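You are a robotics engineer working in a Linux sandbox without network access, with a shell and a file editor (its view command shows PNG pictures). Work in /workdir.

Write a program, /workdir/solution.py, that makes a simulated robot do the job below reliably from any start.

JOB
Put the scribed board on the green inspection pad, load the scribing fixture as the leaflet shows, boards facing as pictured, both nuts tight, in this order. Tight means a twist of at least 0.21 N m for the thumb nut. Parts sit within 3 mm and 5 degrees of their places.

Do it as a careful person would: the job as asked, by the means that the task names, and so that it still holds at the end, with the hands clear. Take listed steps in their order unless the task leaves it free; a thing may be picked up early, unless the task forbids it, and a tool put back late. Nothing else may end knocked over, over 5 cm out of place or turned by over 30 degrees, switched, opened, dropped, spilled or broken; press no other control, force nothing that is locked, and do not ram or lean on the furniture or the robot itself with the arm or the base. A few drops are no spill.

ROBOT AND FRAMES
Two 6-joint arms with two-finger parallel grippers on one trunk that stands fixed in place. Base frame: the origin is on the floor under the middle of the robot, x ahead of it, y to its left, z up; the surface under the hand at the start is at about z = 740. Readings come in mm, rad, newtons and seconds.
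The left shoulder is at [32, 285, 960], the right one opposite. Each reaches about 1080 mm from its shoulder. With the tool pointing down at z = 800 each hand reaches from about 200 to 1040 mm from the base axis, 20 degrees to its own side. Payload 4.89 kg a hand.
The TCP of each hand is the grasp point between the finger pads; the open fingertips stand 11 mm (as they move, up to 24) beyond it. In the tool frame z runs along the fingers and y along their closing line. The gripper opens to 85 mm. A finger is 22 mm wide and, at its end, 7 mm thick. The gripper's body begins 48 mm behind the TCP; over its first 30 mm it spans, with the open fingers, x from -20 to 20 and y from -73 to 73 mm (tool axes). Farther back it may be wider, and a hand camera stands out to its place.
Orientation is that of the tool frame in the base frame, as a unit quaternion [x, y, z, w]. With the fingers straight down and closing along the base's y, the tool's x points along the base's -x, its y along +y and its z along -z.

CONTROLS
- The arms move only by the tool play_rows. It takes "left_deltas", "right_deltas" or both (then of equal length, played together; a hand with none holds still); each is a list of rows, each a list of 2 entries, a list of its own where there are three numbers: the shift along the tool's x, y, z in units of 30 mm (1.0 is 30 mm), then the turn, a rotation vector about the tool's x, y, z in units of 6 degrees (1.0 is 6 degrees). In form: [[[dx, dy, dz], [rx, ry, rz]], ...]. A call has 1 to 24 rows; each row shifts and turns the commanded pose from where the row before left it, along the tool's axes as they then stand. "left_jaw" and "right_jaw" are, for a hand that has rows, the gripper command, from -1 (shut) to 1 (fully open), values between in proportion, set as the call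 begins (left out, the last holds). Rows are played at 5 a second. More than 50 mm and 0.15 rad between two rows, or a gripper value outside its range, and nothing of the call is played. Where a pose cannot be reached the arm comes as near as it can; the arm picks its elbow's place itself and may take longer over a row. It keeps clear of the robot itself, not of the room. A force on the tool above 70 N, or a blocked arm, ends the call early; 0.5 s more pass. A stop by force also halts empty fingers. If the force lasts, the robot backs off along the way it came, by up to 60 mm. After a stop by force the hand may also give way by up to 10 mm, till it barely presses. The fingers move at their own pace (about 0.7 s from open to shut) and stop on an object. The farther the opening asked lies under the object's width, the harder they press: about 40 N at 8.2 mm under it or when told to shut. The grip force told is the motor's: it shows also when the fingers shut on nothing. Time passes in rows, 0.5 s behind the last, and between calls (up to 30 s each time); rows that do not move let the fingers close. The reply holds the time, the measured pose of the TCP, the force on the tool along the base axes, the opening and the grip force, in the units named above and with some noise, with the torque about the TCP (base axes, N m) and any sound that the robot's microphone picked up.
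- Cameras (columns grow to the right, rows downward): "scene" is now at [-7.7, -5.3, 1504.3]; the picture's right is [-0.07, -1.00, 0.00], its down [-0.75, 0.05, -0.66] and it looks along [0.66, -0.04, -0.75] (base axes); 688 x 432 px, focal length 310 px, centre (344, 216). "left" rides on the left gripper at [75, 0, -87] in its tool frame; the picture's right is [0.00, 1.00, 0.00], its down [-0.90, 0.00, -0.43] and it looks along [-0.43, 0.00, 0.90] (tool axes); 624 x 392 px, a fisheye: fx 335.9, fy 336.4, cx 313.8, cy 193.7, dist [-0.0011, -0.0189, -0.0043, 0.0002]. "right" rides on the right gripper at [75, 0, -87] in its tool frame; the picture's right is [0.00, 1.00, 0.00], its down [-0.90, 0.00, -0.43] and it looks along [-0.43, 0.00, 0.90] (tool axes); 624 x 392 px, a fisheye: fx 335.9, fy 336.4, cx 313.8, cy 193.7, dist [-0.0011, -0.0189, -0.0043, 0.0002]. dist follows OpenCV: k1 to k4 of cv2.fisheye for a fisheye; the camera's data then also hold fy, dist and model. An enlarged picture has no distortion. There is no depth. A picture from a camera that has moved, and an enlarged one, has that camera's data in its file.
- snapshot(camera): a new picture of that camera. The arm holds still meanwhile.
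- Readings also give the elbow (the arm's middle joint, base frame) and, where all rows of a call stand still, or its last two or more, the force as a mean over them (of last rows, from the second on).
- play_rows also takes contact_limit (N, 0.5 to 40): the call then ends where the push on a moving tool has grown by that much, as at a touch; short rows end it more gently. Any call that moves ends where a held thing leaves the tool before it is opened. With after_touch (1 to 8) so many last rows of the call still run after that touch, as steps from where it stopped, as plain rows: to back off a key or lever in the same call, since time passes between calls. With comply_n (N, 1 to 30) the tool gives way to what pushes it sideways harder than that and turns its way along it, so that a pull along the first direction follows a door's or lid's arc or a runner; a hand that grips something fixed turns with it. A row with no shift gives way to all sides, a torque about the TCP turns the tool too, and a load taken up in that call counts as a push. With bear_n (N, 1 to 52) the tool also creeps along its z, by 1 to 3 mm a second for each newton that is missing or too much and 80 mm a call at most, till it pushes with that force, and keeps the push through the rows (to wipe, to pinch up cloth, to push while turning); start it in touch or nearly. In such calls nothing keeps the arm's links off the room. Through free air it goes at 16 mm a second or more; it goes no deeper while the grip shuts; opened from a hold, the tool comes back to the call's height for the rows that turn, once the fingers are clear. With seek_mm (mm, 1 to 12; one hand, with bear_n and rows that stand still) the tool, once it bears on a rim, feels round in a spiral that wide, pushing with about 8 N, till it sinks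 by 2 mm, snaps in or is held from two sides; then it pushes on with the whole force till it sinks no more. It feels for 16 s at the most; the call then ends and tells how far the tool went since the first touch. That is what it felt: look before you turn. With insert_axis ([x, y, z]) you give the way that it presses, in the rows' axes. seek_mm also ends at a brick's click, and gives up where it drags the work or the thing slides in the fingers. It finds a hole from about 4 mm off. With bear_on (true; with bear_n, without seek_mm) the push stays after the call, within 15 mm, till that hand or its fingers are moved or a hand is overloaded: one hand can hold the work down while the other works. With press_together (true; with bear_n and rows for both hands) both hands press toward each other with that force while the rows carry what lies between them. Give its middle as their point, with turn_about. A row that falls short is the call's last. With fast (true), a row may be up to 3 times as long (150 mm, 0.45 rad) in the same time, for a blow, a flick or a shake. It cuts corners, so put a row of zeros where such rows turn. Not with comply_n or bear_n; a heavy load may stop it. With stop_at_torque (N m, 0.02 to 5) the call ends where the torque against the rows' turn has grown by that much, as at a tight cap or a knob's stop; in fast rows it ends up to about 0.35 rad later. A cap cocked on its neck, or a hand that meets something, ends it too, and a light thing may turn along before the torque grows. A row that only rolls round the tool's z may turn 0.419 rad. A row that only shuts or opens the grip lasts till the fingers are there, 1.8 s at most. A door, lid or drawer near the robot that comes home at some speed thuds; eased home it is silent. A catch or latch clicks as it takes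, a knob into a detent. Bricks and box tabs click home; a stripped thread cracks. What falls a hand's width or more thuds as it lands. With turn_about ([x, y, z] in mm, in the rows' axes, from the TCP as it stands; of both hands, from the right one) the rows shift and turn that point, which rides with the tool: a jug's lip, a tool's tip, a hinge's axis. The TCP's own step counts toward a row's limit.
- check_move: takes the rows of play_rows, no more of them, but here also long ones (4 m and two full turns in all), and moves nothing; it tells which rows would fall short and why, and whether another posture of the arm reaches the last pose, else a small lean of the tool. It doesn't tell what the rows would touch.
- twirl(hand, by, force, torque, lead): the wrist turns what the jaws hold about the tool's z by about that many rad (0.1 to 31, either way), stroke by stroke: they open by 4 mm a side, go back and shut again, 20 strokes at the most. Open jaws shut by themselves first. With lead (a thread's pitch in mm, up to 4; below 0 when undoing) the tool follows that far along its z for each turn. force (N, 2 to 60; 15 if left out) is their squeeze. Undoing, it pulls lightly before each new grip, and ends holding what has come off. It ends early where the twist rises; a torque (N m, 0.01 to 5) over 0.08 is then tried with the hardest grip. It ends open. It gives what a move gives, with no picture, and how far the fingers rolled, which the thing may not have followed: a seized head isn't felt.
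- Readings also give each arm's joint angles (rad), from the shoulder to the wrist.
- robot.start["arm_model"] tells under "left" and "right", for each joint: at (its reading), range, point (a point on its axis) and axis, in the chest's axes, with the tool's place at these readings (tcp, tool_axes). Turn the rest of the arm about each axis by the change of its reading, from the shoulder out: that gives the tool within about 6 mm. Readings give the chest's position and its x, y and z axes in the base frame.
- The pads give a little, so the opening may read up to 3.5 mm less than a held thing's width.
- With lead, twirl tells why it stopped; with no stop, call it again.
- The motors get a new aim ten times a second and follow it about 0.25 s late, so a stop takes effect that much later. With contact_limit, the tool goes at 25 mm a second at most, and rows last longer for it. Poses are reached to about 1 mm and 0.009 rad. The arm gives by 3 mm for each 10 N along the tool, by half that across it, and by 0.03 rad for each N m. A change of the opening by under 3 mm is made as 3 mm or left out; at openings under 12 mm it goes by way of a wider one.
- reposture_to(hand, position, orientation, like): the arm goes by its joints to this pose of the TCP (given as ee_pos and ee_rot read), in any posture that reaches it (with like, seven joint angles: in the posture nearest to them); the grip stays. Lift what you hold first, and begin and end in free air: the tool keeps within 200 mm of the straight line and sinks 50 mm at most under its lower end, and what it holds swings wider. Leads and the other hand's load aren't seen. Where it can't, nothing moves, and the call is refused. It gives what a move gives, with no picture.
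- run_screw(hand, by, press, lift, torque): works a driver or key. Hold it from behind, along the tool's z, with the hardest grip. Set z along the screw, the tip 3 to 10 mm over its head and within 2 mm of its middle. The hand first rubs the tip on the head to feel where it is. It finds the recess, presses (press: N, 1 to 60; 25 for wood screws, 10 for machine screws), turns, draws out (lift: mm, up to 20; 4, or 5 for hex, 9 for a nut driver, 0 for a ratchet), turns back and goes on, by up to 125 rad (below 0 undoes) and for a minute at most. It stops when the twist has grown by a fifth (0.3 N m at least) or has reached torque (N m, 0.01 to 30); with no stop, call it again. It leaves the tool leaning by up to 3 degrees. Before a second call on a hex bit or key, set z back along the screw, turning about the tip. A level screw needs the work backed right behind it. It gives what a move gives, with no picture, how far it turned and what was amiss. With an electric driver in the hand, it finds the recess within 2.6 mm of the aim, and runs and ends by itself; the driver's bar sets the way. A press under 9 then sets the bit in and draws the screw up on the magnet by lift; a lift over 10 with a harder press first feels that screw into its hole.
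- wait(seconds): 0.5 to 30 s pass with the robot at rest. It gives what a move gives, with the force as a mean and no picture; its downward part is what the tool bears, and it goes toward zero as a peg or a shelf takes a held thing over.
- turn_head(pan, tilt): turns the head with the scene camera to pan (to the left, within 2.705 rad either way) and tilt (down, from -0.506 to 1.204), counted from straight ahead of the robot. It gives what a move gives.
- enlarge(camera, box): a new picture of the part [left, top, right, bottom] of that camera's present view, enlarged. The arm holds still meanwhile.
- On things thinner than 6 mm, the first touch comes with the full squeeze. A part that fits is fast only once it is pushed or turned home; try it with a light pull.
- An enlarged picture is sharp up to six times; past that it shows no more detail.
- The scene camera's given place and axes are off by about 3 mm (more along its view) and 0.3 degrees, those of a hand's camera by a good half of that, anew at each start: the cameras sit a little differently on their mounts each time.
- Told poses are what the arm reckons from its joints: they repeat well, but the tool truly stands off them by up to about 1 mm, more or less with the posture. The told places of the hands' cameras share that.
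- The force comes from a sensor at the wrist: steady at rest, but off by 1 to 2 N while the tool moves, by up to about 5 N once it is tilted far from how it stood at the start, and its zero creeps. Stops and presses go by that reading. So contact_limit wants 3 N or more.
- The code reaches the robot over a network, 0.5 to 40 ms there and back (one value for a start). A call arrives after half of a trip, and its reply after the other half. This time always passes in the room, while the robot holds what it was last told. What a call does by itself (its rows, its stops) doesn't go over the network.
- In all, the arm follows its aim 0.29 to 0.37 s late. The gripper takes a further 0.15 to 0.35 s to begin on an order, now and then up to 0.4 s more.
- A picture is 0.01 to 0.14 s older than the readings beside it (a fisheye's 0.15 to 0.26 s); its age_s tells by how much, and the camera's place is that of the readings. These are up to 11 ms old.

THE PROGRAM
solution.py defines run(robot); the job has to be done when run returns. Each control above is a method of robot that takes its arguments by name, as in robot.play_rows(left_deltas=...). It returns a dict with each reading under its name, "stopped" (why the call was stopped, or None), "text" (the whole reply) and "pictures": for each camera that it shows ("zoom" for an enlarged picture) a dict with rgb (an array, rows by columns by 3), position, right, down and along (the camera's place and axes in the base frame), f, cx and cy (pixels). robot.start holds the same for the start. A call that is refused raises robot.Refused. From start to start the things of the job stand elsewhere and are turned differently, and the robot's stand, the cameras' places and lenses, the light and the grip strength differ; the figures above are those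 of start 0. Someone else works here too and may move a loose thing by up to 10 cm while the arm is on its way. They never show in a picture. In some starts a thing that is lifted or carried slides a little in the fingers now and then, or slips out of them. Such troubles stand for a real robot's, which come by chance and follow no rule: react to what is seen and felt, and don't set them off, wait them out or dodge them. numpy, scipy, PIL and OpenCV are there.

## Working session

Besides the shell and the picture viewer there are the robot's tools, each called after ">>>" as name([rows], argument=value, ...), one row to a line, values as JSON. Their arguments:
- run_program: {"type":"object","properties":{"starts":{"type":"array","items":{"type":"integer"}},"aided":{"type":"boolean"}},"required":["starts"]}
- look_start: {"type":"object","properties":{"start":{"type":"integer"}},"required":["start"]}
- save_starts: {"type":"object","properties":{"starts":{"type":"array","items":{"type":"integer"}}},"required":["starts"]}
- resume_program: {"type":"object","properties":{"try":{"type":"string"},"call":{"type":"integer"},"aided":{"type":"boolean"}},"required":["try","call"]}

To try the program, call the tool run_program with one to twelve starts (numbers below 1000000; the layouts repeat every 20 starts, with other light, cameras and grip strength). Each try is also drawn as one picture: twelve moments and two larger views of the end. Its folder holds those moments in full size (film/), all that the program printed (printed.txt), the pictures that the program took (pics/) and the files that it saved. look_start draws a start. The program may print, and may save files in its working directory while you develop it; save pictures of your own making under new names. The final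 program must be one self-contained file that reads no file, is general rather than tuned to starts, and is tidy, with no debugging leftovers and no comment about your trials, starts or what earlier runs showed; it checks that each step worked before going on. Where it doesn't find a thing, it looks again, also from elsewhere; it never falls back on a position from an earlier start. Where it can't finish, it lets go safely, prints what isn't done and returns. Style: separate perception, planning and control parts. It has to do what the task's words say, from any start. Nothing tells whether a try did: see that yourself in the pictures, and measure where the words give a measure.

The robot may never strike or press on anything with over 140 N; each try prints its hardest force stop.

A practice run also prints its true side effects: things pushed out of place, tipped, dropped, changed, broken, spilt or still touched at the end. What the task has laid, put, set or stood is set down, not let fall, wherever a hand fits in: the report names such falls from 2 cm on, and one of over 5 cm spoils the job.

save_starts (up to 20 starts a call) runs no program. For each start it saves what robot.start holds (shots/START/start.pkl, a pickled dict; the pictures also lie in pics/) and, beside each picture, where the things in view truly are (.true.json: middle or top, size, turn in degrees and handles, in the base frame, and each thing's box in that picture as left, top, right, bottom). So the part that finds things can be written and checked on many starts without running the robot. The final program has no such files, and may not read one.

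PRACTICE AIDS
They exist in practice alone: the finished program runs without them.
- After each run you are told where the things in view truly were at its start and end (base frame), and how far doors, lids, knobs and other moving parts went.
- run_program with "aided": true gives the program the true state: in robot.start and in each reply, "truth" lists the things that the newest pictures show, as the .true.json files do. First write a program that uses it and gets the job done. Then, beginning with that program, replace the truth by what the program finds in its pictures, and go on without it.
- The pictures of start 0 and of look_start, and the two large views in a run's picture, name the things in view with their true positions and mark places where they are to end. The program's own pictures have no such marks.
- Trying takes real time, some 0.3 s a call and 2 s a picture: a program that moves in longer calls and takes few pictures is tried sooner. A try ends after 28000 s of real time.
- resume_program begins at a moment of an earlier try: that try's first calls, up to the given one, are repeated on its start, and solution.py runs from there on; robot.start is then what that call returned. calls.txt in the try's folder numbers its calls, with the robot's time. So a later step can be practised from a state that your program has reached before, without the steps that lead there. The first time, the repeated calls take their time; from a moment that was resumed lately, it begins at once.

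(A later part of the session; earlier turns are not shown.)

>>> run_program(starts=[52,53,54,55,56,57,58,59,60,61,62,63])

```text
start 52: the program ran to its end; ended at 1163 s after 605 calls; force stops 0; side effects: none; picture: runs/038_start52/film.png
truly, at the start (base frame, mm): scribed board middle [679.0, -20.0, 765.0], turned -90.0 degrees; green inspection pad top [565.0, -20.0, 742.0], turned 90.0 degrees; small copper board middle [658.0, 363.0, 759.0], turned -75.0 degrees; small copper board middle [672.0, 300.0, 759.0], turned 101.0 degrees; small copper board middle [686.0, 238.0, 759.0], turned -80.0 degrees; small copper board middle [588.0, 347.0, 759.0], turned 106.0 degrees; small copper board middle [602.0, 285.0, 759.0], turned -76.0 degrees; small copper board middle [616.0, 222.0, 759.0], turned 100.0 degrees; window mask middle [743.0, -406.0, 755.0], turned -98.0 degrees; locating pin middle [613.0, -245.0, 766.0], turned 89.0 degrees; locating pin middle [612.0, -290.0, 766.0], turned 89.0 degrees; thumb nut middle [786.0, -208.0, 747.0], turned -135.0 degrees; thumb nut middle [516.0, -186.0, 747.0], turned -144.0 degrees; feed plate middle [637.0, 293.0, 749.0], turned -77.0 degrees; pin holder middle [611.0, -317.0, 748.0], turned -91.0 degrees; leaflet middle [923.0, -23.0, 873.0], turned -89.0 degrees
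truly, at the end (base frame, mm): scribed board middle [563.0, -19.0, 743.0], turned -90.0 degrees; green inspection pad top [565.0, -20.0, 742.0], turned 90.0 degrees; small copper board middle [751.0, 44.0, 765.0], turned -90.0 degrees; small copper board middle [679.0, -84.0, 765.0], turned -90.0 degrees; small copper board middle [679.0, 44.0, 765.0], turned -90.0 degrees; small copper board middle [751.0, -84.0, 765.0], turned -90.0 degrees; small copper board middle [751.0, -19.0, 765.0], turned -90.0 degrees; small copper board middle [679.0, -20.0, 765.0], turned -90.0 degrees; window mask middle [715.0, -19.0, 780.0], turned 90.0 degrees; locating pin middle [767.0, -133.0, 776.0], turned 89.0 degrees; locating pin middle [663.0, 93.0, 776.0], turned 88.0 degrees; thumb nut middle [715.0, 93.0, 779.0], turned 96.0 degrees; thumb nut middle [715.0, -133.0, 779.0], turned 132.0 degrees; pin holder middle [611.0, -317.0, 748.0], turned -91.0 degrees; feed plate middle [637.0, 293.0, 749.0], turned -77.0 degrees

start 53: the program ran to its end; ended at 1279 s after 663 calls; force stops 0; side effects: none; picture: runs/038_start53/film.png
truly, at the start (base frame, mm): scribed board middle [679.0, 30.0, 765.0], turned -90.0 degrees; green inspection pad top [565.0, 30.0, 742.0], turned 90.0 degrees; small copper board middle [689.0, 389.0, 759.0], turned -69.0 degrees; small copper board middle [710.0, 328.0, 759.0], turned 107.0 degrees; small copper board middle [730.0, 267.0, 759.0], turned -74.0 degrees; small copper board middle [621.0, 366.0, 759.0], turned 112.0 degrees; small copper board middle [641.0, 305.0, 759.0], turned -70.0 degrees; small copper board middle [662.0, 245.0, 759.0], turned 106.0 degrees; window mask middle [816.0,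 -341.0, 755.0], turned -174.0 degrees; locating pin middle [528.0, -167.0, 766.0], turned 72.0 degrees; locating pin middle [514.0, -210.0, 766.0], turned 72.0 degrees; thumb nut middle [669.0, -132.0, 747.0], turned 172.0 degrees; thumb nut middle [438.0, -255.0, 747.0], turned -148.0 degrees; feed plate middle [676.0, 317.0, 749.0], turned -71.0 degrees; pin holder middle [506.0, -236.0, 748.0], turned -108.0 degrees; leaflet middle [935.0, 61.0, 873.0], turned -92.0 degrees
truly, at the end (base frame, mm): scribed board middle [565.0, 31.0, 743.0], turned -91.0 degrees; green inspection pad top [565.0, 30.0, 742.0], turned 90.0 degrees; small copper board middle [751.0, 94.0, 765.0], turned -90.0 degrees; small copper board middle [679.0, -34.0, 765.0], turned -90.0 degrees; small copper board middle [679.0, 94.0, 765.0], turned -90.0 degrees; small copper board middle [751.0, 30.0, 765.0], turned -90.0 degrees; small copper board middle [751.0, -34.0, 765.0], turned -90.0 degrees; small copper board middle [679.0, 30.0, 765.0], turned -90.0 degrees; window mask middle [715.0, 30.0, 780.0], turned 90.0 degrees; locating pin middle [663.0, 143.0, 776.0], turned 73.0 degrees; locating pin middle [767.0, -83.0, 776.0], turned 79.0 degrees; thumb nut middle [715.0, 143.0, 779.0], turned 145.0 degrees; thumb nut middle [715.0, -83.0, 779.0], turned 15.0 degrees; pin holder middle [506.0, -236.0, 748.0], turned -108.0 degrees; feed plate middle [676.0, 317.0, 749.0], turned -71.0 degrees
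#303 Trying again: the locating pin is not held as it should be

start 54: the program ran to its end; ended at 1126 s after 552 calls; force stops 0; side effects: none; picture: runs/038_start54/film.png
truly, at the start (base frame, mm): scribed board middle [629.0, -20.0, 765.0], turned -90.0 degrees; green inspection pad top [515.0, -20.0, 742.0], turned 90.0 degrees; small copper board middle [682.0, 390.0, 759.0], turned -76.0 degrees; small copper board middle [695.0, 327.0, 759.0], turned 100.0 degrees; small copper board middle [708.0, 265.0, 759.0], turned -81.0 degrees; small copper board middle [612.0, 375.0, 759.0], turned 105.0 degrees; small copper board middle [625.0, 313.0, 759.0], turned -77.0 degrees; small copper board middle [638.0, 250.0, 759.0], turned 99.0 degrees; window mask middle [755.0, -405.0, 755.0], turned 135.0 degrees; locating pin middle [462.0, -133.0, 766.0], turned 86.0 degrees; locating pin middle [459.0, -178.0, 766.0], turned 86.0 degrees; thumb nut middle [456.0, -351.0, 747.0], turned 75.0 degrees; thumb nut middle [692.0, -157.0, 761.0], turned 44.0 degrees; feed plate middle [660.0, 320.0, 749.0], turned -78.0 degrees; pin holder middle [457.0, -205.0, 748.0], turned -94.0 degrees; leaflet middle [880.0, 24.0, 873.0], turned -93.0 degrees
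truly, at the end (base frame, mm): scribed board middle [516.0, -21.0, 743.0], turned -89.0 degrees; green inspection pad top [515.0, -20.0, 742.0], turned 90.0 degrees; small copper board middle [629.0, 44.0, 765.0], turned -90.0 degrees; small copper board middle [629.0, -20.0, 765.0], turned -90.0 degrees; small copper board middle [629.0, -84.0, 765.0], turned -90.0 degrees; small copper board middle [701.0, -84.0, 765.0], turned -90.0 degrees; small copper board middle [701.0, -20.0, 765.0], turned -90.0 degrees; small copper board middle [701.0, 44.0, 765.0], turned -90.0 degrees; window mask middle [665.0, -20.0, 780.0], turned -90.0 degrees; locating pin middle [717.0, -133.0, 776.0], turned 85.0 degrees; locating pin middle [613.0, 93.0, 776.0], turned 86.0 degrees; thumb nut middle [665.0, -133.0, 779.0], turned -12.0 degrees; thumb nut middle [665.0, 93.0, 779.0], turned -72.0 degrees; pin holder middle [457.0, -205.0, 748.0], turned -94.0 degrees; feed plate middle [660.0, 320.0, 749.0], turned -78.0 degrees

start 55: the program ran to its end; ended at 1130 s after 551 calls; force stops 0; side effects: none; picture: runs/038_start55/film.png
truly, at the start (base frame, mm): scribed board middle [629.0, -20.0, 765.0], turned -90.0 degrees; green inspection pad top [515.0, -20.0, 742.0], turned 90.0 degrees; small copper board middle [639.0, 376.0, 759.0], turned -85.0 degrees; small copper board middle [642.0, 312.0, 759.0], turned 91.0 degrees; small copper board middle [645.0, 248.0, 759.0], turned -90.0 degrees; small copper board middle [567.0, 372.0, 759.0], turned 96.0 degrees; small copper board middle [570.0, 308.0, 759.0], turned -86.0 degrees; small copper board middle [573.0, 244.0, 759.0], turned 90.0 degrees; window mask middle [761.0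, -375.0, 755.0], turned -98.0 degrees; locating pin middle [562.0, -221.0, 766.0], turned 84.0 degrees; locating pin middle [558.0, -266.0, 766.0], turned 84.0 degrees; thumb nut middle [490.0, -242.0, 747.0], turned -59.0 degrees; thumb nut middle [585.0, -372.0, 747.0], turned -86.0 degrees; feed plate middle [606.0, 310.0, 749.0], turned -87.0 degrees; pin holder middle [555.0, -293.0, 748.0], turned -96.0 degrees; leaflet middle [887.0, 13.0, 873.0], turned -88.0 degrees
truly, at the end (base frame, mm): scribed board middle [514.0, -20.0, 743.0], turned -90.0 degrees; green inspection pad top [515.0, -20.0, 742.0], turned 90.0 degrees; small copper board middle [629.0, 44.0, 765.0], turned -90.0 degrees; small copper board middle [701.0, 45.0, 765.0], turned -90.0 degrees; small copper board middle [701.0, -20.0, 765.0], turned -90.0 degrees; small copper board middle [629.0, -19.0, 765.0], turned -90.0 degrees; small copper board middle [701.0, -84.0, 765.0], turned -90.0 degrees; small copper board middle [629.0, -84.0, 765.0], turned -90.0 degrees; window mask middle [665.0, -20.0, 780.0], turned -90.0 degrees; locating pin middle [717.0, -133.0, 776.0], turned 82.0 degrees; locating pin middle [613.0, 93.0, 776.0], turned 84.0 degrees; thumb nut middle [665.0, 93.0, 779.0], turned 72.0 degrees; thumb nut middle [665.0, -133.0, 779.0], turned -161.0 degrees; pin holder middle [555.0, -293.0, 748.0], turned -96.0 degrees; feed plate middle [606.0, 310.0, 749.0], turned -87.0 degrees
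#406 Trying again: the right hand did not arrive: stopped in row 4 (right hand): the held thing left the tool; the commanded pose is now the measured one

start 56: the program ran to its end; ended at 1141 s after 562 calls; force stops 0; side effects: none; picture: runs/038_start56/film.png
truly, at the start (base frame, mm): scribed board middle [679.0, 30.0, 765.0], turned -90.0 degrees; green inspection pad top [565.0, 30.0, 742.0], turned 90.0 degrees; small copper board middle [671.0, 382.0, 759.0], turned -88.0 degrees; small copper board middle [672.0, 318.0, 759.0], turned 88.0 degrees; small copper board middle [672.0, 254.0, 759.0], turned -93.0 degrees; small copper board middle [599.0, 382.0, 759.0], turned 93.0 degrees; small copper board middle [600.0, 318.0, 759.0], turned -89.0 degrees; small copper board middle [600.0, 254.0, 759.0], turned 87.0 degrees; window mask middle [791.0, -375.0, 755.0], turned 20.0 degrees; locating pin middle [476.0, -114.0, 766.0], turned 81.0 degrees; locating pin middle [469.0, -159.0, 766.0], turned 81.0 degrees; thumb nut middle [580.0, -340.0, 747.0], turned -105.0 degrees; thumb nut middle [625.0, -82.0, 752.0], turned -52.0 degrees; feed plate middle [636.0, 318.0, 749.0], turned -90.0 degrees; pin holder middle [465.0, -185.0, 748.0], turned -99.0 degrees; leaflet middle [924.0, 67.0, 873.0], turned -88.0 degrees
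truly, at the end (base frame, mm): scribed board middle [565.0, 30.0, 743.0], turned -90.0 degrees; green inspection pad top [565.0, 30.0, 742.0], turned 90.0 degrees; small copper board middle [679.0, -33.0, 765.0], turned -90.0 degrees; small copper board middle [751.0, 30.0, 765.0], turned -90.0 degrees; small copper board middle [679.0, 94.0, 765.0], turned -90.0 degrees; small copper board middle [751.0, 94.0, 765.0], turned -90.0 degrees; small copper board middle [751.0, -34.0, 765.0], turned -90.0 degrees; small copper board middle [679.0, 30.0, 765.0], turned -90.0 degrees; window mask middle [715.0, 30.0, 780.0], turned 90.0 degrees; locating pin middle [767.0, -83.0, 776.0], turned 81.0 degrees; locating pin middle [663.0, 143.0, 776.0], turned 80.0 degrees; thumb nut middle [715.0, -83.0, 779.0], turned 172.0 degrees; thumb nut middle [715.0, 143.0, 779.0], turned 38.0 degrees; feed plate middle [636.0, 318.0, 749.0], turned -90.0 degrees; pin holder middle [465.0, -185.0, 748.0], turned -99.0 degrees

start 57: the program ran to its end; ended at 1079 s after 544 calls; force stops 0; side effects: none; picture: runs/038_start57/film.png
truly, at the start (base frame, mm): scribed board middle [679.0, 30.0, 765.0], turned -90.0 degrees; green inspection pad top [565.0, 30.0, 742.0], turned 90.0 degrees; small copper board middle [757.0, 416.0, 759.0], turned -106.0 degrees; small copper board middle [738.0, 355.0, 759.0], turned 70.0 degrees; small copper board middle [718.0, 294.0, 759.0], turned -111.0 degrees; small copper board middle [689.0, 438.0, 759.0], turned 75.0 degrees; small copper board middle [669.0, 377.0, 759.0], turned -107.0 degrees; small copper board middle [649.0, 316.0, 759.0], turned 69.0 degrees; window mask middle [847.0, -331.0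, 755.0], turned 138.0 degrees; locating pin middle [620.0, -172.0, 766.0], turned 102.0 degrees; locating pin middle [630.0, -216.0, 766.0], turned 102.0 degrees; thumb nut middle [538.0, -170.0, 747.0], turned 89.0 degrees; thumb nut middle [604.0, -56.0, 747.0], turned -163.0 degrees; pin holder middle [635.0, -242.0, 748.0], turned -78.0 degrees; feed plate middle [703.0, 366.0, 749.0], turned -108.0 degrees
truly, at the end (base frame, mm): scribed board middle [565.0, 29.0, 743.0], turned -90.0 degrees; green inspection pad top [565.0, 30.0, 742.0], turned 90.0 degrees; small copper board middle [679.0, -34.0, 765.0], turned -90.0 degrees; small copper board middle [751.0, 94.0, 765.0], turned -90.0 degrees; small copper board middle [679.0, 94.0, 765.0], turned -90.0 degrees; small copper board middle [679.0, 30.0, 765.0], turned -90.0 degrees; small copper board middle [751.0, -34.0, 765.0], turned -90.0 degrees; small copper board middle [751.0, 30.0, 765.0], turned -90.0 degrees; window mask middle [715.0, 30.0, 780.0], turned 90.0 degrees; locating pin middle [767.0, -83.0, 776.0], turned 102.0 degrees; locating pin middle [663.0, 143.0, 776.0], turned 102.0 degrees; thumb nut middle [715.0, -83.0, 779.0], turned 6.0 degrees; thumb nut middle [715.0, 143.0, 779.0], turned 95.0 degrees; feed plate middle [703.0, 366.0, 749.0], turned -108.0 degrees; pin holder middle [635.0, -242.0, 748.0], turned -78.0 degrees

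start 58: the program ran to its end; ended at 1237 s after 636 calls; force stops 0; side effects: none; picture: runs/038_start58/film.png
truly, at the start (base frame, mm): scribed board middle [679.0, -20.0, 765.0], turned -90.0 degrees; green inspection pad top [565.0, -20.0, 742.0], turned 90.0 degrees; small copper board middle [768.0, 374.0, 759.0], turned -110.0 degrees; small copper board middle [744.0, 314.0, 759.0], turned 66.0 degrees; small copper board middle [720.0, 255.0, 759.0], turned -115.0 degrees; small copper board middle [701.0, 401.0, 759.0], turned 71.0 degrees; small copper board middle [677.0, 341.0, 759.0], turned -111.0 degrees; small copper board middle [654.0, 282.0, 759.0], turned 65.0 degrees; window mask middle [811.0, -389.0, 755.0], turned 170.0 degrees; locating pin middle [556.0, -197.0, 766.0], turned 63.0 degrees; locating pin middle [535.0, -237.0, 766.0], turned 63.0 degrees; thumb nut middle [766.0, -183.0, 747.0], turned -80.0 degrees; thumb nut middle [758.0, -238.0, 747.0], turned -1.0 degrees; feed plate middle [711.0, 328.0, 749.0], turned -112.0 degrees; pin holder middle [523.0, -261.0, 748.0], turned -117.0 degrees
truly, at the end (base frame, mm): scribed board middle [565.0, -21.0, 743.0], turned -90.0 degrees; green inspection pad top [565.0, -20.0, 742.0], turned 90.0 degrees; small copper board middle [679.0, -20.0, 765.0], turned -90.0 degrees; small copper board middle [679.0, -84.0, 765.0], turned -90.0 degrees; small copper board middle [679.0, 44.0, 765.0], turned -90.0 degrees; small copper board middle [751.0, -20.0, 765.0], turned -90.0 degrees; small copper board middle [751.0, -84.0, 765.0], turned -90.0 degrees; small copper board middle [751.0, 44.0, 765.0], turned -90.0 degrees; window mask middle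 [715.0, -20.0, 780.0], turned 90.0 degrees; locating pin middle [767.0, -133.0, 776.0], turned 62.0 degrees; locating pin middle [663.0, 93.0, 776.0], turned 61.0 degrees; thumb nut middle [715.0, 93.0, 779.0], turned -144.0 degrees; thumb nut middle [715.0, -133.0, 779.0], turned -129.0 degrees; pin holder middle [523.0, -261.0, 748.0], turned -117.0 degrees
#384 Trying again: the right hand did not arrive: stopped in row 9 (right hand): the held thing left the tool; the commanded pose is now the measured one

start 59: the program ran to its end; ended at 1088 s after 559 calls; force stops 0; side effects: none; picture: runs/038_start59/film.png
truly, at the start (base frame, mm): scribed board middle [629.0, -20.0, 765.0], turned -90.0 degrees; green inspection pad top [515.0, -20.0, 742.0], turned 90.0 degrees; small copper board middle [709.0, 343.0, 759.0], turned -86.0 degrees; small copper board middle [711.0, 279.0, 759.0], turned 90.0 degrees; small copper board middle [714.0, 215.0, 759.0], turned -91.0 degrees; small copper board middle [637.0, 340.0, 759.0], turned 95.0 degrees; small copper board middle [639.0, 276.0, 759.0], turned -87.0 degrees; small copper board middle [642.0, 212.0, 759.0], turned 89.0 degrees; window mask middle [792.0, -397.0, 755.0], turned -141.0 degrees; locating pin middle [540.0, -149.0, 766.0], turned 84.0 degrees; locating pin middle [536.0, -193.0, 766.0], turned 84.0 degrees; thumb nut middle [452.0, -342.0, 747.0], turned 134.0 degrees; thumb nut middle [635.0, -193.0, 747.0], turned -46.0 degrees; feed plate middle [675.0, 278.0, 749.0], turned -88.0 degrees; pin holder middle [533.0, -220.0, 748.0], turned -96.0 degrees; leaflet middle [881.0, 5.0, 873.0], turned -87.0 degrees
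truly, at the end (base frame, mm): scribed board middle [515.0, -20.0, 743.0], turned -90.0 degrees; green inspection pad top [515.0, -20.0, 742.0], turned 90.0 degrees; small copper board middle [629.0, 44.0, 765.0], turned -90.0 degrees; small copper board middle [701.0, 44.0, 765.0], turned -90.0 degrees; small copper board middle [701.0, -84.0, 765.0], turned -90.0 degrees; small copper board middle [701.0, -20.0, 765.0], turned -90.0 degrees; small copper board middle [629.0, -20.0, 765.0], turned -90.0 degrees; small copper board middle [629.0, -84.0, 765.0], turned -90.0 degrees; window mask middle [666.0, -20.0, 780.0], turned -90.0 degrees; locating pin middle [717.0, -133.0, 776.0], turned 82.0 degrees; locating pin middle [614.0, 93.0, 776.0], turned 82.0 degrees; thumb nut middle [665.0, -133.0, 779.0], turned 55.0 degrees; thumb nut middle [665.0, 93.0, 779.0], turned 147.0 degrees; pin holder middle [533.0, -220.0, 748.0], turned -96.0 degrees; feed plate middle [675.0, 278.0, 749.0], turned -88.0 degrees

start 60: the program ran to its end; ended at 1076 s after 546 calls; force stops 0; side effects: none; picture: runs/038_start60/film.png
truly, at the start (base frame, mm): scribed board middle [629.0, -20.0, 765.0], turned -90.0 degrees; green inspection pad top [515.0, -20.0, 742.0], turned 90.0 degrees; small copper board middle [677.0, 386.0, 759.0], turned -113.0 degrees; small copper board middle [650.0, 328.0, 759.0], turned 63.0 degrees; small copper board middle [623.0, 270.0, 759.0], turned -118.0 degrees; small copper board middle [611.0, 416.0, 759.0], turned 68.0 degrees; small copper board middle [585.0, 358.0, 759.0], turned -114.0 degrees; small copper board middle [558.0, 300.0, 759.0], turned 62.0 degrees; window mask middle [794.0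, -439.0, 755.0], turned -45.0 degrees; locating pin middle [546.0, -193.0, 766.0], turned 66.0 degrees; locating pin middle [528.0, -234.0, 766.0], turned 66.0 degrees; thumb nut middle [719.0, -244.0, 747.0], turned -32.0 degrees; thumb nut middle [540.0, -125.0, 747.0], turned 10.0 degrees; pin holder middle [517.0, -259.0, 748.0], turned -114.0 degrees; feed plate middle [617.0, 343.0, 749.0], turned -115.0 degrees; leaflet middle [879.0, -12.0, 873.0], turned -90.0 degrees
truly, at the end (base frame, mm): scribed board middle [515.0, -20.0, 743.0], turned -90.0 degrees; green inspection pad top [515.0, -20.0, 742.0], turned 90.0 degrees; small copper board middle [629.0, 44.0, 765.0], turned -90.0 degrees; small copper board middle [629.0, -84.0, 765.0], turned -90.0 degrees; small copper board middle [629.0, -20.0, 765.0], turned -90.0 degrees; small copper board middle [701.0, 44.0, 765.0], turned -90.0 degrees; small copper board middle [701.0, -84.0, 765.0], turned -90.0 degrees; small copper board middle [701.0, -20.0, 765.0], turned -90.0 degrees; window mask middle [665.0, -20.0, 780.0], turned 90.0 degrees; locating pin middle [717.0, -133.0, 776.0], turned 66.0 degrees; locating pin middle [613.0, 93.0, 776.0], turned 66.0 degrees; thumb nut middle [665.0, -133.0, 779.0], turned -125.0 degrees; thumb nut middle [665.0, 93.0, 779.0], turned -121.0 degrees; feed plate middle [617.0, 343.0, 749.0], turned -115.0 degrees; pin holder middle [517.0, -259.0, 748.0], turned -114.0 degrees

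start 61: the program ran to its end; ended at 1041 s after 532 calls; force stops 0; side effects: none; picture: runs/038_start61/film.png
truly, at the start (base frame, mm): scribed board middle [679.0, 30.0, 765.0], turned -90.0 degrees; green inspection pad top [565.0, 30.0, 742.0], turned 90.0 degrees; small copper board middle [682.0, 364.0, 759.0], turned -91.0 degrees; small copper board middle [679.0, 300.0, 759.0], turned 85.0 degrees; small copper board middle [676.0, 236.0, 759.0], turned -96.0 degrees; small copper board middle [610.0, 368.0, 759.0], turned 90.0 degrees; small copper board middle [607.0, 304.0, 759.0], turned -92.0 degrees; small copper board middle [604.0, 240.0, 759.0], turned 84.0 degrees; window mask middle [792.0, -339.0, 755.0], turned 109.0 degrees; locating pin middle [447.0, -150.0, 766.0], turned 115.0 degrees; locating pin middle [466.0, -190.0, 766.0], turned 115.0 degrees; thumb nut middle [691.0, -157.0, 747.0], turned -71.0 degrees; thumb nut middle [751.0, -146.0, 747.0], turned -94.0 degrees; pin holder middle [478.0, -215.0, 748.0], turned -65.0 degrees; feed plate middle [643.0, 302.0, 749.0], turned -93.0 degrees
truly, at the end (base frame, mm): scribed board middle [565.0, 29.0, 743.0], turned -91.0 degrees; green inspection pad top [565.0, 30.0, 742.0], turned 90.0 degrees; small copper board middle [751.0, 30.0, 765.0], turned -90.0 degrees; small copper board middle [679.0, -34.0, 765.0], turned -90.0 degrees; small copper board middle [679.0, 94.0, 765.0], turned -90.0 degrees; small copper board middle [751.0, 94.0, 765.0], turned -90.0 degrees; small copper board middle [751.0, -34.0, 765.0], turned -90.0 degrees; small copper board middle [679.0, 30.0, 765.0], turned -90.0 degrees; window mask middle [715.0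, 30.0, 780.0], turned 90.0 degrees; locating pin middle [767.0, -83.0, 776.0], turned 116.0 degrees; locating pin middle [663.0, 143.0, 776.0], turned 115.0 degrees; thumb nut middle [715.0, 143.0, 779.0], turned 171.0 degrees; thumb nut middle [715.0, -83.0, 779.0], turned -97.0 degrees; pin holder middle [478.0, -215.0, 748.0], turned -64.0 degrees; feed plate middle [643.0, 302.0, 749.0], turned -93.0 degrees

start 62: the program ran to its end; ended at 1131 s after 544 calls; force stops 0; side effects: none; picture: runs/038_start62/film.png
truly, at the start (base frame, mm): scribed board middle [679.0, 30.0, 765.0], turned -90.0 degrees; green inspection pad top [565.0, 30.0, 742.0], turned 90.0 degrees; small copper board middle [673.0, 342.0, 759.0], turned -119.0 degrees; small copper board middle [640.0, 287.0, 759.0], turned 57.0 degrees; small copper board middle [607.0, 232.0, 759.0], turned -124.0 degrees; small copper board middle [611.0, 379.0, 759.0], turned 62.0 degrees; small copper board middle [578.0, 324.0, 759.0], turned -120.0 degrees; small copper board middle [545.0, 269.0, 759.0], turned 56.0 degrees; window mask middle [865.0, -351.0, 755.0], turned 123.0 degrees; locating pin middle [607.0, -133.0, 766.0], turned 111.0 degrees; locating pin middle [623.0, -175.0, 766.0], turned 111.0 degrees; thumb nut middle [741.0, -78.0, 761.0], turned -73.0 degrees; thumb nut middle [638.0, -310.0, 747.0], turned 12.0 degrees; pin holder middle [633.0, -200.0, 748.0], turned -69.0 degrees; feed plate middle [609.0, 306.0, 749.0], turned -121.0 degrees; leaflet middle [924.0, 58.0, 873.0], turned -88.0 degrees
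truly, at the end (base frame, mm): scribed board middle [565.0, 30.0, 743.0], turned -90.0 degrees; green inspection pad top [565.0, 30.0, 742.0], turned 90.0 degrees; small copper board middle [679.0, 94.0, 765.0], turned -90.0 degrees; small copper board middle [679.0, 30.0, 765.0], turned -90.0 degrees; small copper board middle [679.0, -34.0, 765.0], turned -90.0 degrees; small copper board middle [751.0, 30.0, 765.0], turned -90.0 degrees; small copper board middle [751.0, 94.0, 765.0], turned -90.0 degrees; small copper board middle [751.0, -34.0, 765.0], turned -90.0 degrees; window mask middle [715.0, 30.0, 780.0], turned -90.0 degrees; locating pin middle [767.0, -83.0, 776.0], turned 111.0 degrees; locating pin middle [663.0, 143.0, 776.0], turned 111.0 degrees; thumb nut middle [715.0, 143.0, 779.0], turned -161.0 degrees; thumb nut middle [715.0, -83.0, 779.0], turned -117.0 degrees; feed plate middle [609.0, 306.0, 749.0], turned -121.0 degrees

start 63: the program ran to its end; ended at 1143 s after 574 calls; force stops 0; side effects: none; picture: runs/038_start63/film.png
truly, at the start (base frame, mm): scribed board middle [729.0, -20.0, 765.0], turned -90.0 degrees; green inspection pad top [615.0, -20.0, 742.0], turned 90.0 degrees; small copper board middle [694.0, 358.0, 759.0], turned -106.0 degrees; small copper board middle [674.0, 298.0, 759.0], turned 70.0 degrees; small copper board middle [653.0, 237.0, 759.0], turned -111.0 degrees; small copper board middle [626.0, 381.0, 759.0], turned 75.0 degrees; small copper board middle [605.0, 320.0, 759.0], turned -107.0 degrees; small copper board middle [585.0, 260.0, 759.0], turned 69.0 degrees; window mask middle [908.0, -387.0, 755.0], turned 109.0 degrees; locating pin middle [550.0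, -146.0, 766.0], turned 104.0 degrees; locating pin middle [561.0, -190.0, 766.0], turned 104.0 degrees; thumb nut middle [652.0, -395.0, 747.0], turned 85.0 degrees; thumb nut middle [550.0, -353.0, 747.0], turned -126.0 degrees; pin holder middle [568.0, -216.0, 748.0], turned -76.0 degrees; feed plate middle [640.0, 309.0, 749.0], turned -108.0 degrees
truly, at the end (base frame, mm): scribed board middle [615.0, -21.0, 743.0], turned -90.0 degrees; green inspection pad top [615.0, -20.0, 742.0], turned 90.0 degrees; small copper board middle [729.0, -20.0, 765.0], turned -90.0 degrees; small copper board middle [801.0, 44.0, 765.0], turned -90.0 degrees; small copper board middle [729.0, 44.0, 765.0], turned -90.0 degrees; small copper board middle [729.0, -84.0, 765.0], turned -90.0 degrees; small copper board middle [801.0, -84.0, 765.0], turned -90.0 degrees; small copper board middle [801.0, -20.0, 765.0], turned -90.0 degrees; window mask middle [765.0, -20.0, 780.0], turned 90.0 degrees; locating pin middle [817.0, -133.0, 776.0], turned 105.0 degrees; locating pin middle [713.0, 93.0, 776.0], turned 102.0 degrees; thumb nut middle [765.0, -133.0, 779.0], turned -15.0 degrees; thumb nut middle [765.0, 93.0, 779.0], turned 8.0 degrees; feed plate middle [640.0, 309.0, 749.0], turned -108.0 degrees; pin holder middle [568.0, -216.0, 748.0], turned -76.0 degrees
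```

```bash
cd /workdir && for d in runs/038_*; do echo "$d MISS $(grep -c MISS $d/log.txt) press $(grep -c ' press ' $d/log.txt) wring $(grep ' wring ' $d/log.txt | awk '{printf "%s ",$4}') grip $(grep ' wring ' $d/log.txt | head -1 | sed 's/.*grip \([0-9.]*\).*/\1/') sounds $(grep -c SOUND $d/log.txt)"; done; echo; awk -F'[# ]' '$2>=282 && $2<=345' runs/038_start53/log.txt | grep -v recognise | cut -c1-230
```

```text
runs/038_start52 MISS 0 press 1 wring 0.32 0.37 0.41  grip 22.5 sounds 0
runs/038_start53 MISS 1 press 4 wring 0.41 0.35 0.42  grip 30.0 sounds 0
runs/038_start54 MISS 1 press 0 wring 0.37 0.34 0.38  grip 26.1 sounds 0
runs/038_start55 MISS 3 press 0 wring 0.5 0.38 0.49  grip 36.0 sounds 0
runs/038_start56 MISS 1 press 0 wring 0.36 0.34 0.37  grip 26.9 sounds 0
runs/038_start57 MISS 0 press 1 wring 0.38 0.39 0.46  grip 44.6 sounds 0
runs/038_start58 MISS 0 press 0 wring 0.5 0.35 0.48  grip 36.2 sounds 0
runs/038_start59 MISS 0 press 3 wring 0.38 0.36 0.37  grip 27.6 sounds 0
runs/038_start60 MISS 0 press 0 wring 0.41 0.39 0.41  grip 45.3 sounds 0
runs/038_start61 MISS 0 press 0 wring 0.43 0.38 0.4  grip 34.9 sounds 0
runs/038_start62 MISS 0 press 1 wring 0.5 0.39 0.43  grip 39.9 sounds 0
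runs/038_start63 MISS 0 press 3 wring 0.39 0.42 0.4  grip 25.5 sounds 0

#283 375s measure board [751.05 29.28 765.27|0.0 -0.2 0.1] rel [0.30 -0.56 -0.28|0.0 -0.2 0.1] [1.0] tool [0.85 -0.41 -59.83|0.0 -0.2 0.5] open 48.8
#285 377s measure board [750.43 -34.37 765.94|-0.0 -0.2 0.1] rel [-0.32 -0.21 0.40|-0.0 -0.2 0.1] [1.0] tool [0.70 0.64 -59.07|-0.0 -0.0 0.6] open 48.8
#285 377s checkpoint
#290 385s standing ['[512.89 -209.96 788.01|-0.0 0.1 -0.0] 0.80', '[526.34 -167.21 787.64|-0.0 0.0 -0.0] 0.77'] [0.0, 0.0, 0.8, 0.77]
#290 385s grasp locating pin [512.89 -209.96 788.01|0.0 0.0 -0.0] -> [512.89 -209.96 792.15|0.0 0.0 -0.0] dz 4.14 [10.0, 22.0, 0.0] ov -0.0 cpu 0.14
#294 392s measure pin [512.54 -209.68 787.91|-0.0 0.0 0.0] rel [-0.35 0.28 -0.10|-0.0 0.0 0.0] [0.85] tool [-0.48 -0.95 -38.29|0.3 0.3 0.3] open 22.6
#297 397s feel False [-0.34 -0.22 -0.75] [ 0.   1.5 -0.2]
#301 401s measure pin [512.73 -209.61 806.35|-0.0 0.1 0.1] rel [0.09 -0.33 -0.06|-0.0 0.1 0.0] [0.89] tool [0.54 -0.12 -3.55|-0.1 -0.0 -0.0] open 10.0
#303 407s measure pin None rel None [0.23, 0.31, 0.28, 0.33, 0.39, 0.3, 0.35, 0.28, 0.37] tool None open 9.6
#303 407s PRINT Trying again: the locating pin is not held as it should be
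#303 407s checkpoint
#309 418s feel True [ 0.54 -0.37 19.15] [-0.3  1.6  0.1]
#314 425s measure pin None rel None [0.1, 0.11, 0.09, 0.09, 0.09, 0.09, 0.0, 0.0, 0.0] tool None open 20.7
#314 425s checkpoint
#320 432s standing ['[482.80 -304.17 787.65|-0.0 0.0 0.0] 0.09', '[512.49 -209.75 787.82|-0.0 -0.1 -0.0] 0.15', '[526.31 -166.87 787.62|-0.0 -0.0 0.0] 0.78', '[631.88 -209.14 788.66|0.0 -0.0 26.8] 0.47', '[526.29 -166.85 787.37|-0
#320 432s grasp locating pin [526.31 -166.87 787.62|0.0 0.0 0.0] -> [526.31 -166.87 791.76|0.0 0.0 0.0] dz 4.14 [10.0, 22.0, 0.0] ov -0.0 cpu 0.26
#324 443s measure pin [525.92 -167.34 787.54|-0.0 0.0 0.0] rel [-0.39 -0.47 -0.08|-0.0 0.0 0.0] [0.89] tool [0.55 0.46 -35.66|-0.0 0.1 0.0] open 22.6
#329 450s feel False [-0.52 -0.76  0.62] [-0.1  1.5 -0.2]
#333 455s measure pin [526.21 -167.96 805.99|-0.1 0.1 -0.0] rel [0.09 -0.41 0.95|-0.0 0.1 0.0] [0.85] tool [0.63 0.14 -3.81|-0.1 -0.3 -0.0] open 10.0
#335 459s measure pin [660.72 141.52 821.75|0.1 0.2 -0.0] rel [0.02 -0.24 -0.24|-0.0 0.0 0.0] [0.85] tool [0.66 -0.09 -4.04|-0.2 -0.2 -0.0] open 10.0
#338 464s feel True [-0.69 -0.2  13.11] [0.2 0.4 0.6]
#340 465s measure pin [661.53 142.85 810.01|0.2 0.2 -0.0] rel [0.10 0.12 0.55|0.0 0.1 -0.0] [0.87] tool [0.75 0.03 -3.49|-0.1 -0.2 -0.0] open 10.0
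#342 468s press (6,) {'comply_n': 2} [660.50 142.80 813.20|0.3 0.1 0.0] [-1.8 -0.1  5.9]
#343 468s measure pin [661.32 142.78 809.47|0.2 -0.0 -0.0] rel [0.07 -0.08 -0.24|0.0 0.0 -0.0] [0.85] tool [0.82 -0.05 -3.73|-0.1 -0.1 -0.0] open 10.0
#345 471s press (6,) {'comply_n': 2} [660.30 143.00 802.10|-0.2 0.0 0.0] [-0.2  1.3  3. ]
```

```bash
cd /workdir && awk -F'[# ]' '$2>=345 && $2<=420' runs/038_start53/log.txt | grep -v "recognise [hmn]" | cut -c1-230 | head -30; grep "#320 .*standing" runs/038_start53/log.txt | cut -c1-500; ls runs/038_start53 | grep -E "^d(30|31|32)" | grep jpg; python3 - <<'E'
import cv2,numpy as np,glob
fs=[f for n in (301,303,314) for f in sorted(glob.glob('runs/038_start53/d%03d_m*.jpg'%n))]
ims=[]
for f in fs:
    im=cv2.imread(f); s=min(600/im.shape[1],600/im.shape[0]); im=cv2.resize(im,None,fx=s,fy=s,interpolation=cv2.INTER_AREA)
    c=np.zeros((600,600,3),np.uint8); c[:im.shape[0],:im.shape[1]]=im; cv2.putText(c,f.split('/')[-1],(5,20),0,0.7,(0,255,255),2); ims.append(c)
cv2.imwrite('/tmp/m.png',np.hstack(ims))
E
```

```text
#345 471s press (6,) {'comply_n': 2} [660.30 143.00 802.10|-0.2 0.0 0.0] [-0.2  1.3  3. ]
#346 471s measure pin [661.18 143.01 797.77|-0.4 -0.1 -0.0] rel [0.06 0.08 -0.60|0.0 0.0 -0.0] [0.92] tool [0.88 0.03 -4.33|-0.1 -0.1 -0.0] open 10.0
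#350 475s measure pin [661.76 142.76 797.19|-0.1 0.1 -0.0] rel [0.04 -0.16 -0.35|-0.0 0.0 0.0] [0.84] tool [1.66 -0.01 -33.01|0.2 0.1 -0.0] open 20.4
#350 475s checkpoint
#356 483s standing ['[483.01 -304.72 787.88|0.0 0.0 -0.0] 0.07', '[512.52 -210.23 788.00|-0.1 -0.0 -0.0] 0.19', '[526.64 -167.27 787.78|0.0 -0.0 -0.0] 0.21', '[632.26 -209.20 788.13|-0.0 0.1 26.8] 0.48'] [0.0, 0.07, 0.19, 0.21, 0.
#356 483s recognise pin [ 634. -211.] 120.0 ['[700.51 -124.71 763.14|0.0 42.5 -165.5] 0.66'] cpu 0.6
#356 483s standing [] []
#362 494s recognise pin [ 715. -121.] 18 ['[698.02 -124.73 750.00|0.0 0.0 10.0] 0.00', '[704.96 -118.54 750.00|0.0 0.0 160.0] 0.00', '[718.04 -122.93 750.00|0.0 0.0 165.0] 0.00'] cpu 2.73
#362 494s standing [] []
#366 502s standing ['[512.65 -210.22 787.74|-0.0 -0.0 0.0] 0.07', '[526.05 -167.33 787.63|0.0 -0.0 -0.0] 0.11'] [0.0, 0.0, 0.07, 0.11]
#366 502s recognise pin [ 505. -236.] 120.0 ['[431.95 -266.04 750.00|0.0 0.0 110.0] 0.00', '[425.60 -251.38 750.00|0.0 0.0 115.0] 0.00'] cpu 1.07
#366 502s standing [] []
#372 509s survey [713.60 29.86 763.56|-0.0 0.1 -0.0] {'holder0': [508.0, -228.0]}
#376 513s standing ['[512.74 -210.19 787.85|-0.1 0.0 0.0] 0.07', '[526.18 -167.34 787.70|-0.1 -0.0 0.0] 0.14'] [0.0, 0.0, 0.07, 0.14]
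#376 513s recognise pin [ 508. -228.] 120.0 ['[428.10 -262.68 750.00|0.0 0.0 90.0] 0.00', '[428.46 -245.80 750.00|0.0 0.0 85.0] 0.00'] cpu 1.07
#376 513s standing ['[631.44 -210.57 779.99|0.2 -0.1 0.0] 0.70'] [0.7]
#382 521s recognise pin [ 631. -211.] 18 ['[639.24 -206.66 750.00|0.0 0.0 25.0] 0.00'] cpu 1.3
#382 521s standing ['[633.00 -209.92 780.07|-0.0 -0.2 0.0] 0.43', '[633.05 -209.93 784.40|0.0 0.0 0.0] 0.82'] [0.43, 0.42, 0.43, 0.19, 0.2, 0.45, 0.43, 0.43, 0.43, 0.4, 0.2, 0.41, 0.15, 0.16, 0.18, 0.4, 0.21, 0.43, 0.43, 0.42, 0.4
#382 521s grasp locating pin [633.05 -209.93 784.00|0.0 0.0 0.0] -> [633.05 -209.93 788.14|0.0 0.0 0.0] dz 4.14 [10.0, 22.0, 0.0] ov -0.0 cpu 0.14
#386 528s measure pin [633.71 -209.98 783.94|0.0 0.0 -0.0] rel [0.66 -0.06 -0.06|0.0 0.0 -0.0] [0.84] tool [1.04 -0.29 -35.77|0.0 0.1 -0.1] open 21.8
#388 532s feel False [-0.01  0.18 -0.08] [ 1.   1.5 -0.6]
#392 536s measure pin [633.85 -209.88 801.14|0.0 0.0 0.1] rel [0.03 0.20 -0.30|0.0 0.0 -0.0] [0.88] tool [0.04 0.02 -4.46|0.0 0.1 -0.0] open 9.6
#394 539s measure pin [765.78 -83.49 821.05|0.0 0.0 0.1] rel [0.03 -0.00 -0.39|0.0 0.0 0.0] [0.92] tool [0.07 0.01 -4.85|0.0 0.1 -0.0] open 9.6
#396 545s feel False [0.23 0.07 0.98] [-0.4  1.3  2.3]
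#398 546s measure pin [765.84 -83.19 797.21|0.0 -0.1 0.1] rel [0.05 -0.10 0.16|-0.0 0.0 0.0] [0.88] tool [0.12 -0.09 -4.69|0.0 0.2 0.0] open 9.6
#402 550s measure pin [765.52 -83.07 797.04|-0.0 0.1 -0.0] rel [-0.03 0.09 -0.54|0.0 0.0 -0.0] [0.87] tool [-0.22 0.23 -34.06|-0.0 0.3 -0.2] open 20.7
#403 550s measure pin [765.53 -83.09 796.97|-0.0 0.1 -0.0] rel [-0.02 0.07 -0.61|0.0 0.0 -0.0] [0.85] tool [-0.21 0.21 -34.13|-0.0 0.3 -0.2] open 20.7
#405 553s measure pin [661.72 142.90 797.13|-0.0 0.1 -0.0] rel [0.00 -0.02 -0.41|-0.0 0.0 -0.0] [0.87] tool [-0.52 -0.10 -60.47|-0.0 0.3 -0.2] open 20.7
#409 557s measure board [677.98 93.58 764.77|-0.0 -0.1 0.1] rel [0.33 -0.31 -0.39|0.0 -0.2 0.1] [1.0] tool [-0.84 0.28 -60.33|-0.0 -0.0 -0.1] open 85.1
#411 559s measure board [678.15 29.96 764.92|-0.0 -0.2 -0.1] rel [0.55 0.08 -0.28|0.0 -0.2 -0.0] [1.0] tool [0.33 0.56 -59.98|-0.0 -0.0 -0.1] open 85.1
#320 432s standing ['[482.80 -304.17 787.65|-0.0 0.0 0.0] 0.09', '[512.49 -209.75 787.82|-0.0 -0.1 -0.0] 0.15', '[526.31 -166.87 787.62|-0.0 -0.0 0.0] 0.78', '[631.88 -209.14 788.66|0.0 -0.0 26.8] 0.47', '[526.29 -166.85 787.37|-0.0 -0.0 0.0] 0.77'] [0.0, 0.09, 0.15, 0.78, 0.2, 0.3, 0.25, 0.22, 0.34, 0.25, 0.35, 0.47, 0.29, 0.32, 0.36, 0.26, 0.31, 0.32, 0.22, 0.49, 0.48, 0.38, 0.24, 0.24, 0.24, 0.26, 0.24, 0.24, 0.18, 0.3, 0.15, 0.77]
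d301_m_pin.jpg
d303_m_pin.jpg
d314_m_pin.jpg
d320_r0_holder.jpg
d320_r0_mask.jpg
d320_r0_nut.jpg
d320_r0_standing.jpg
d320_r1_holder.jpg
d320_r1_mask.jpg
d320_r1_nut.jpg
d320_r1_standing.jpg
d324_m_pin.jpg
```

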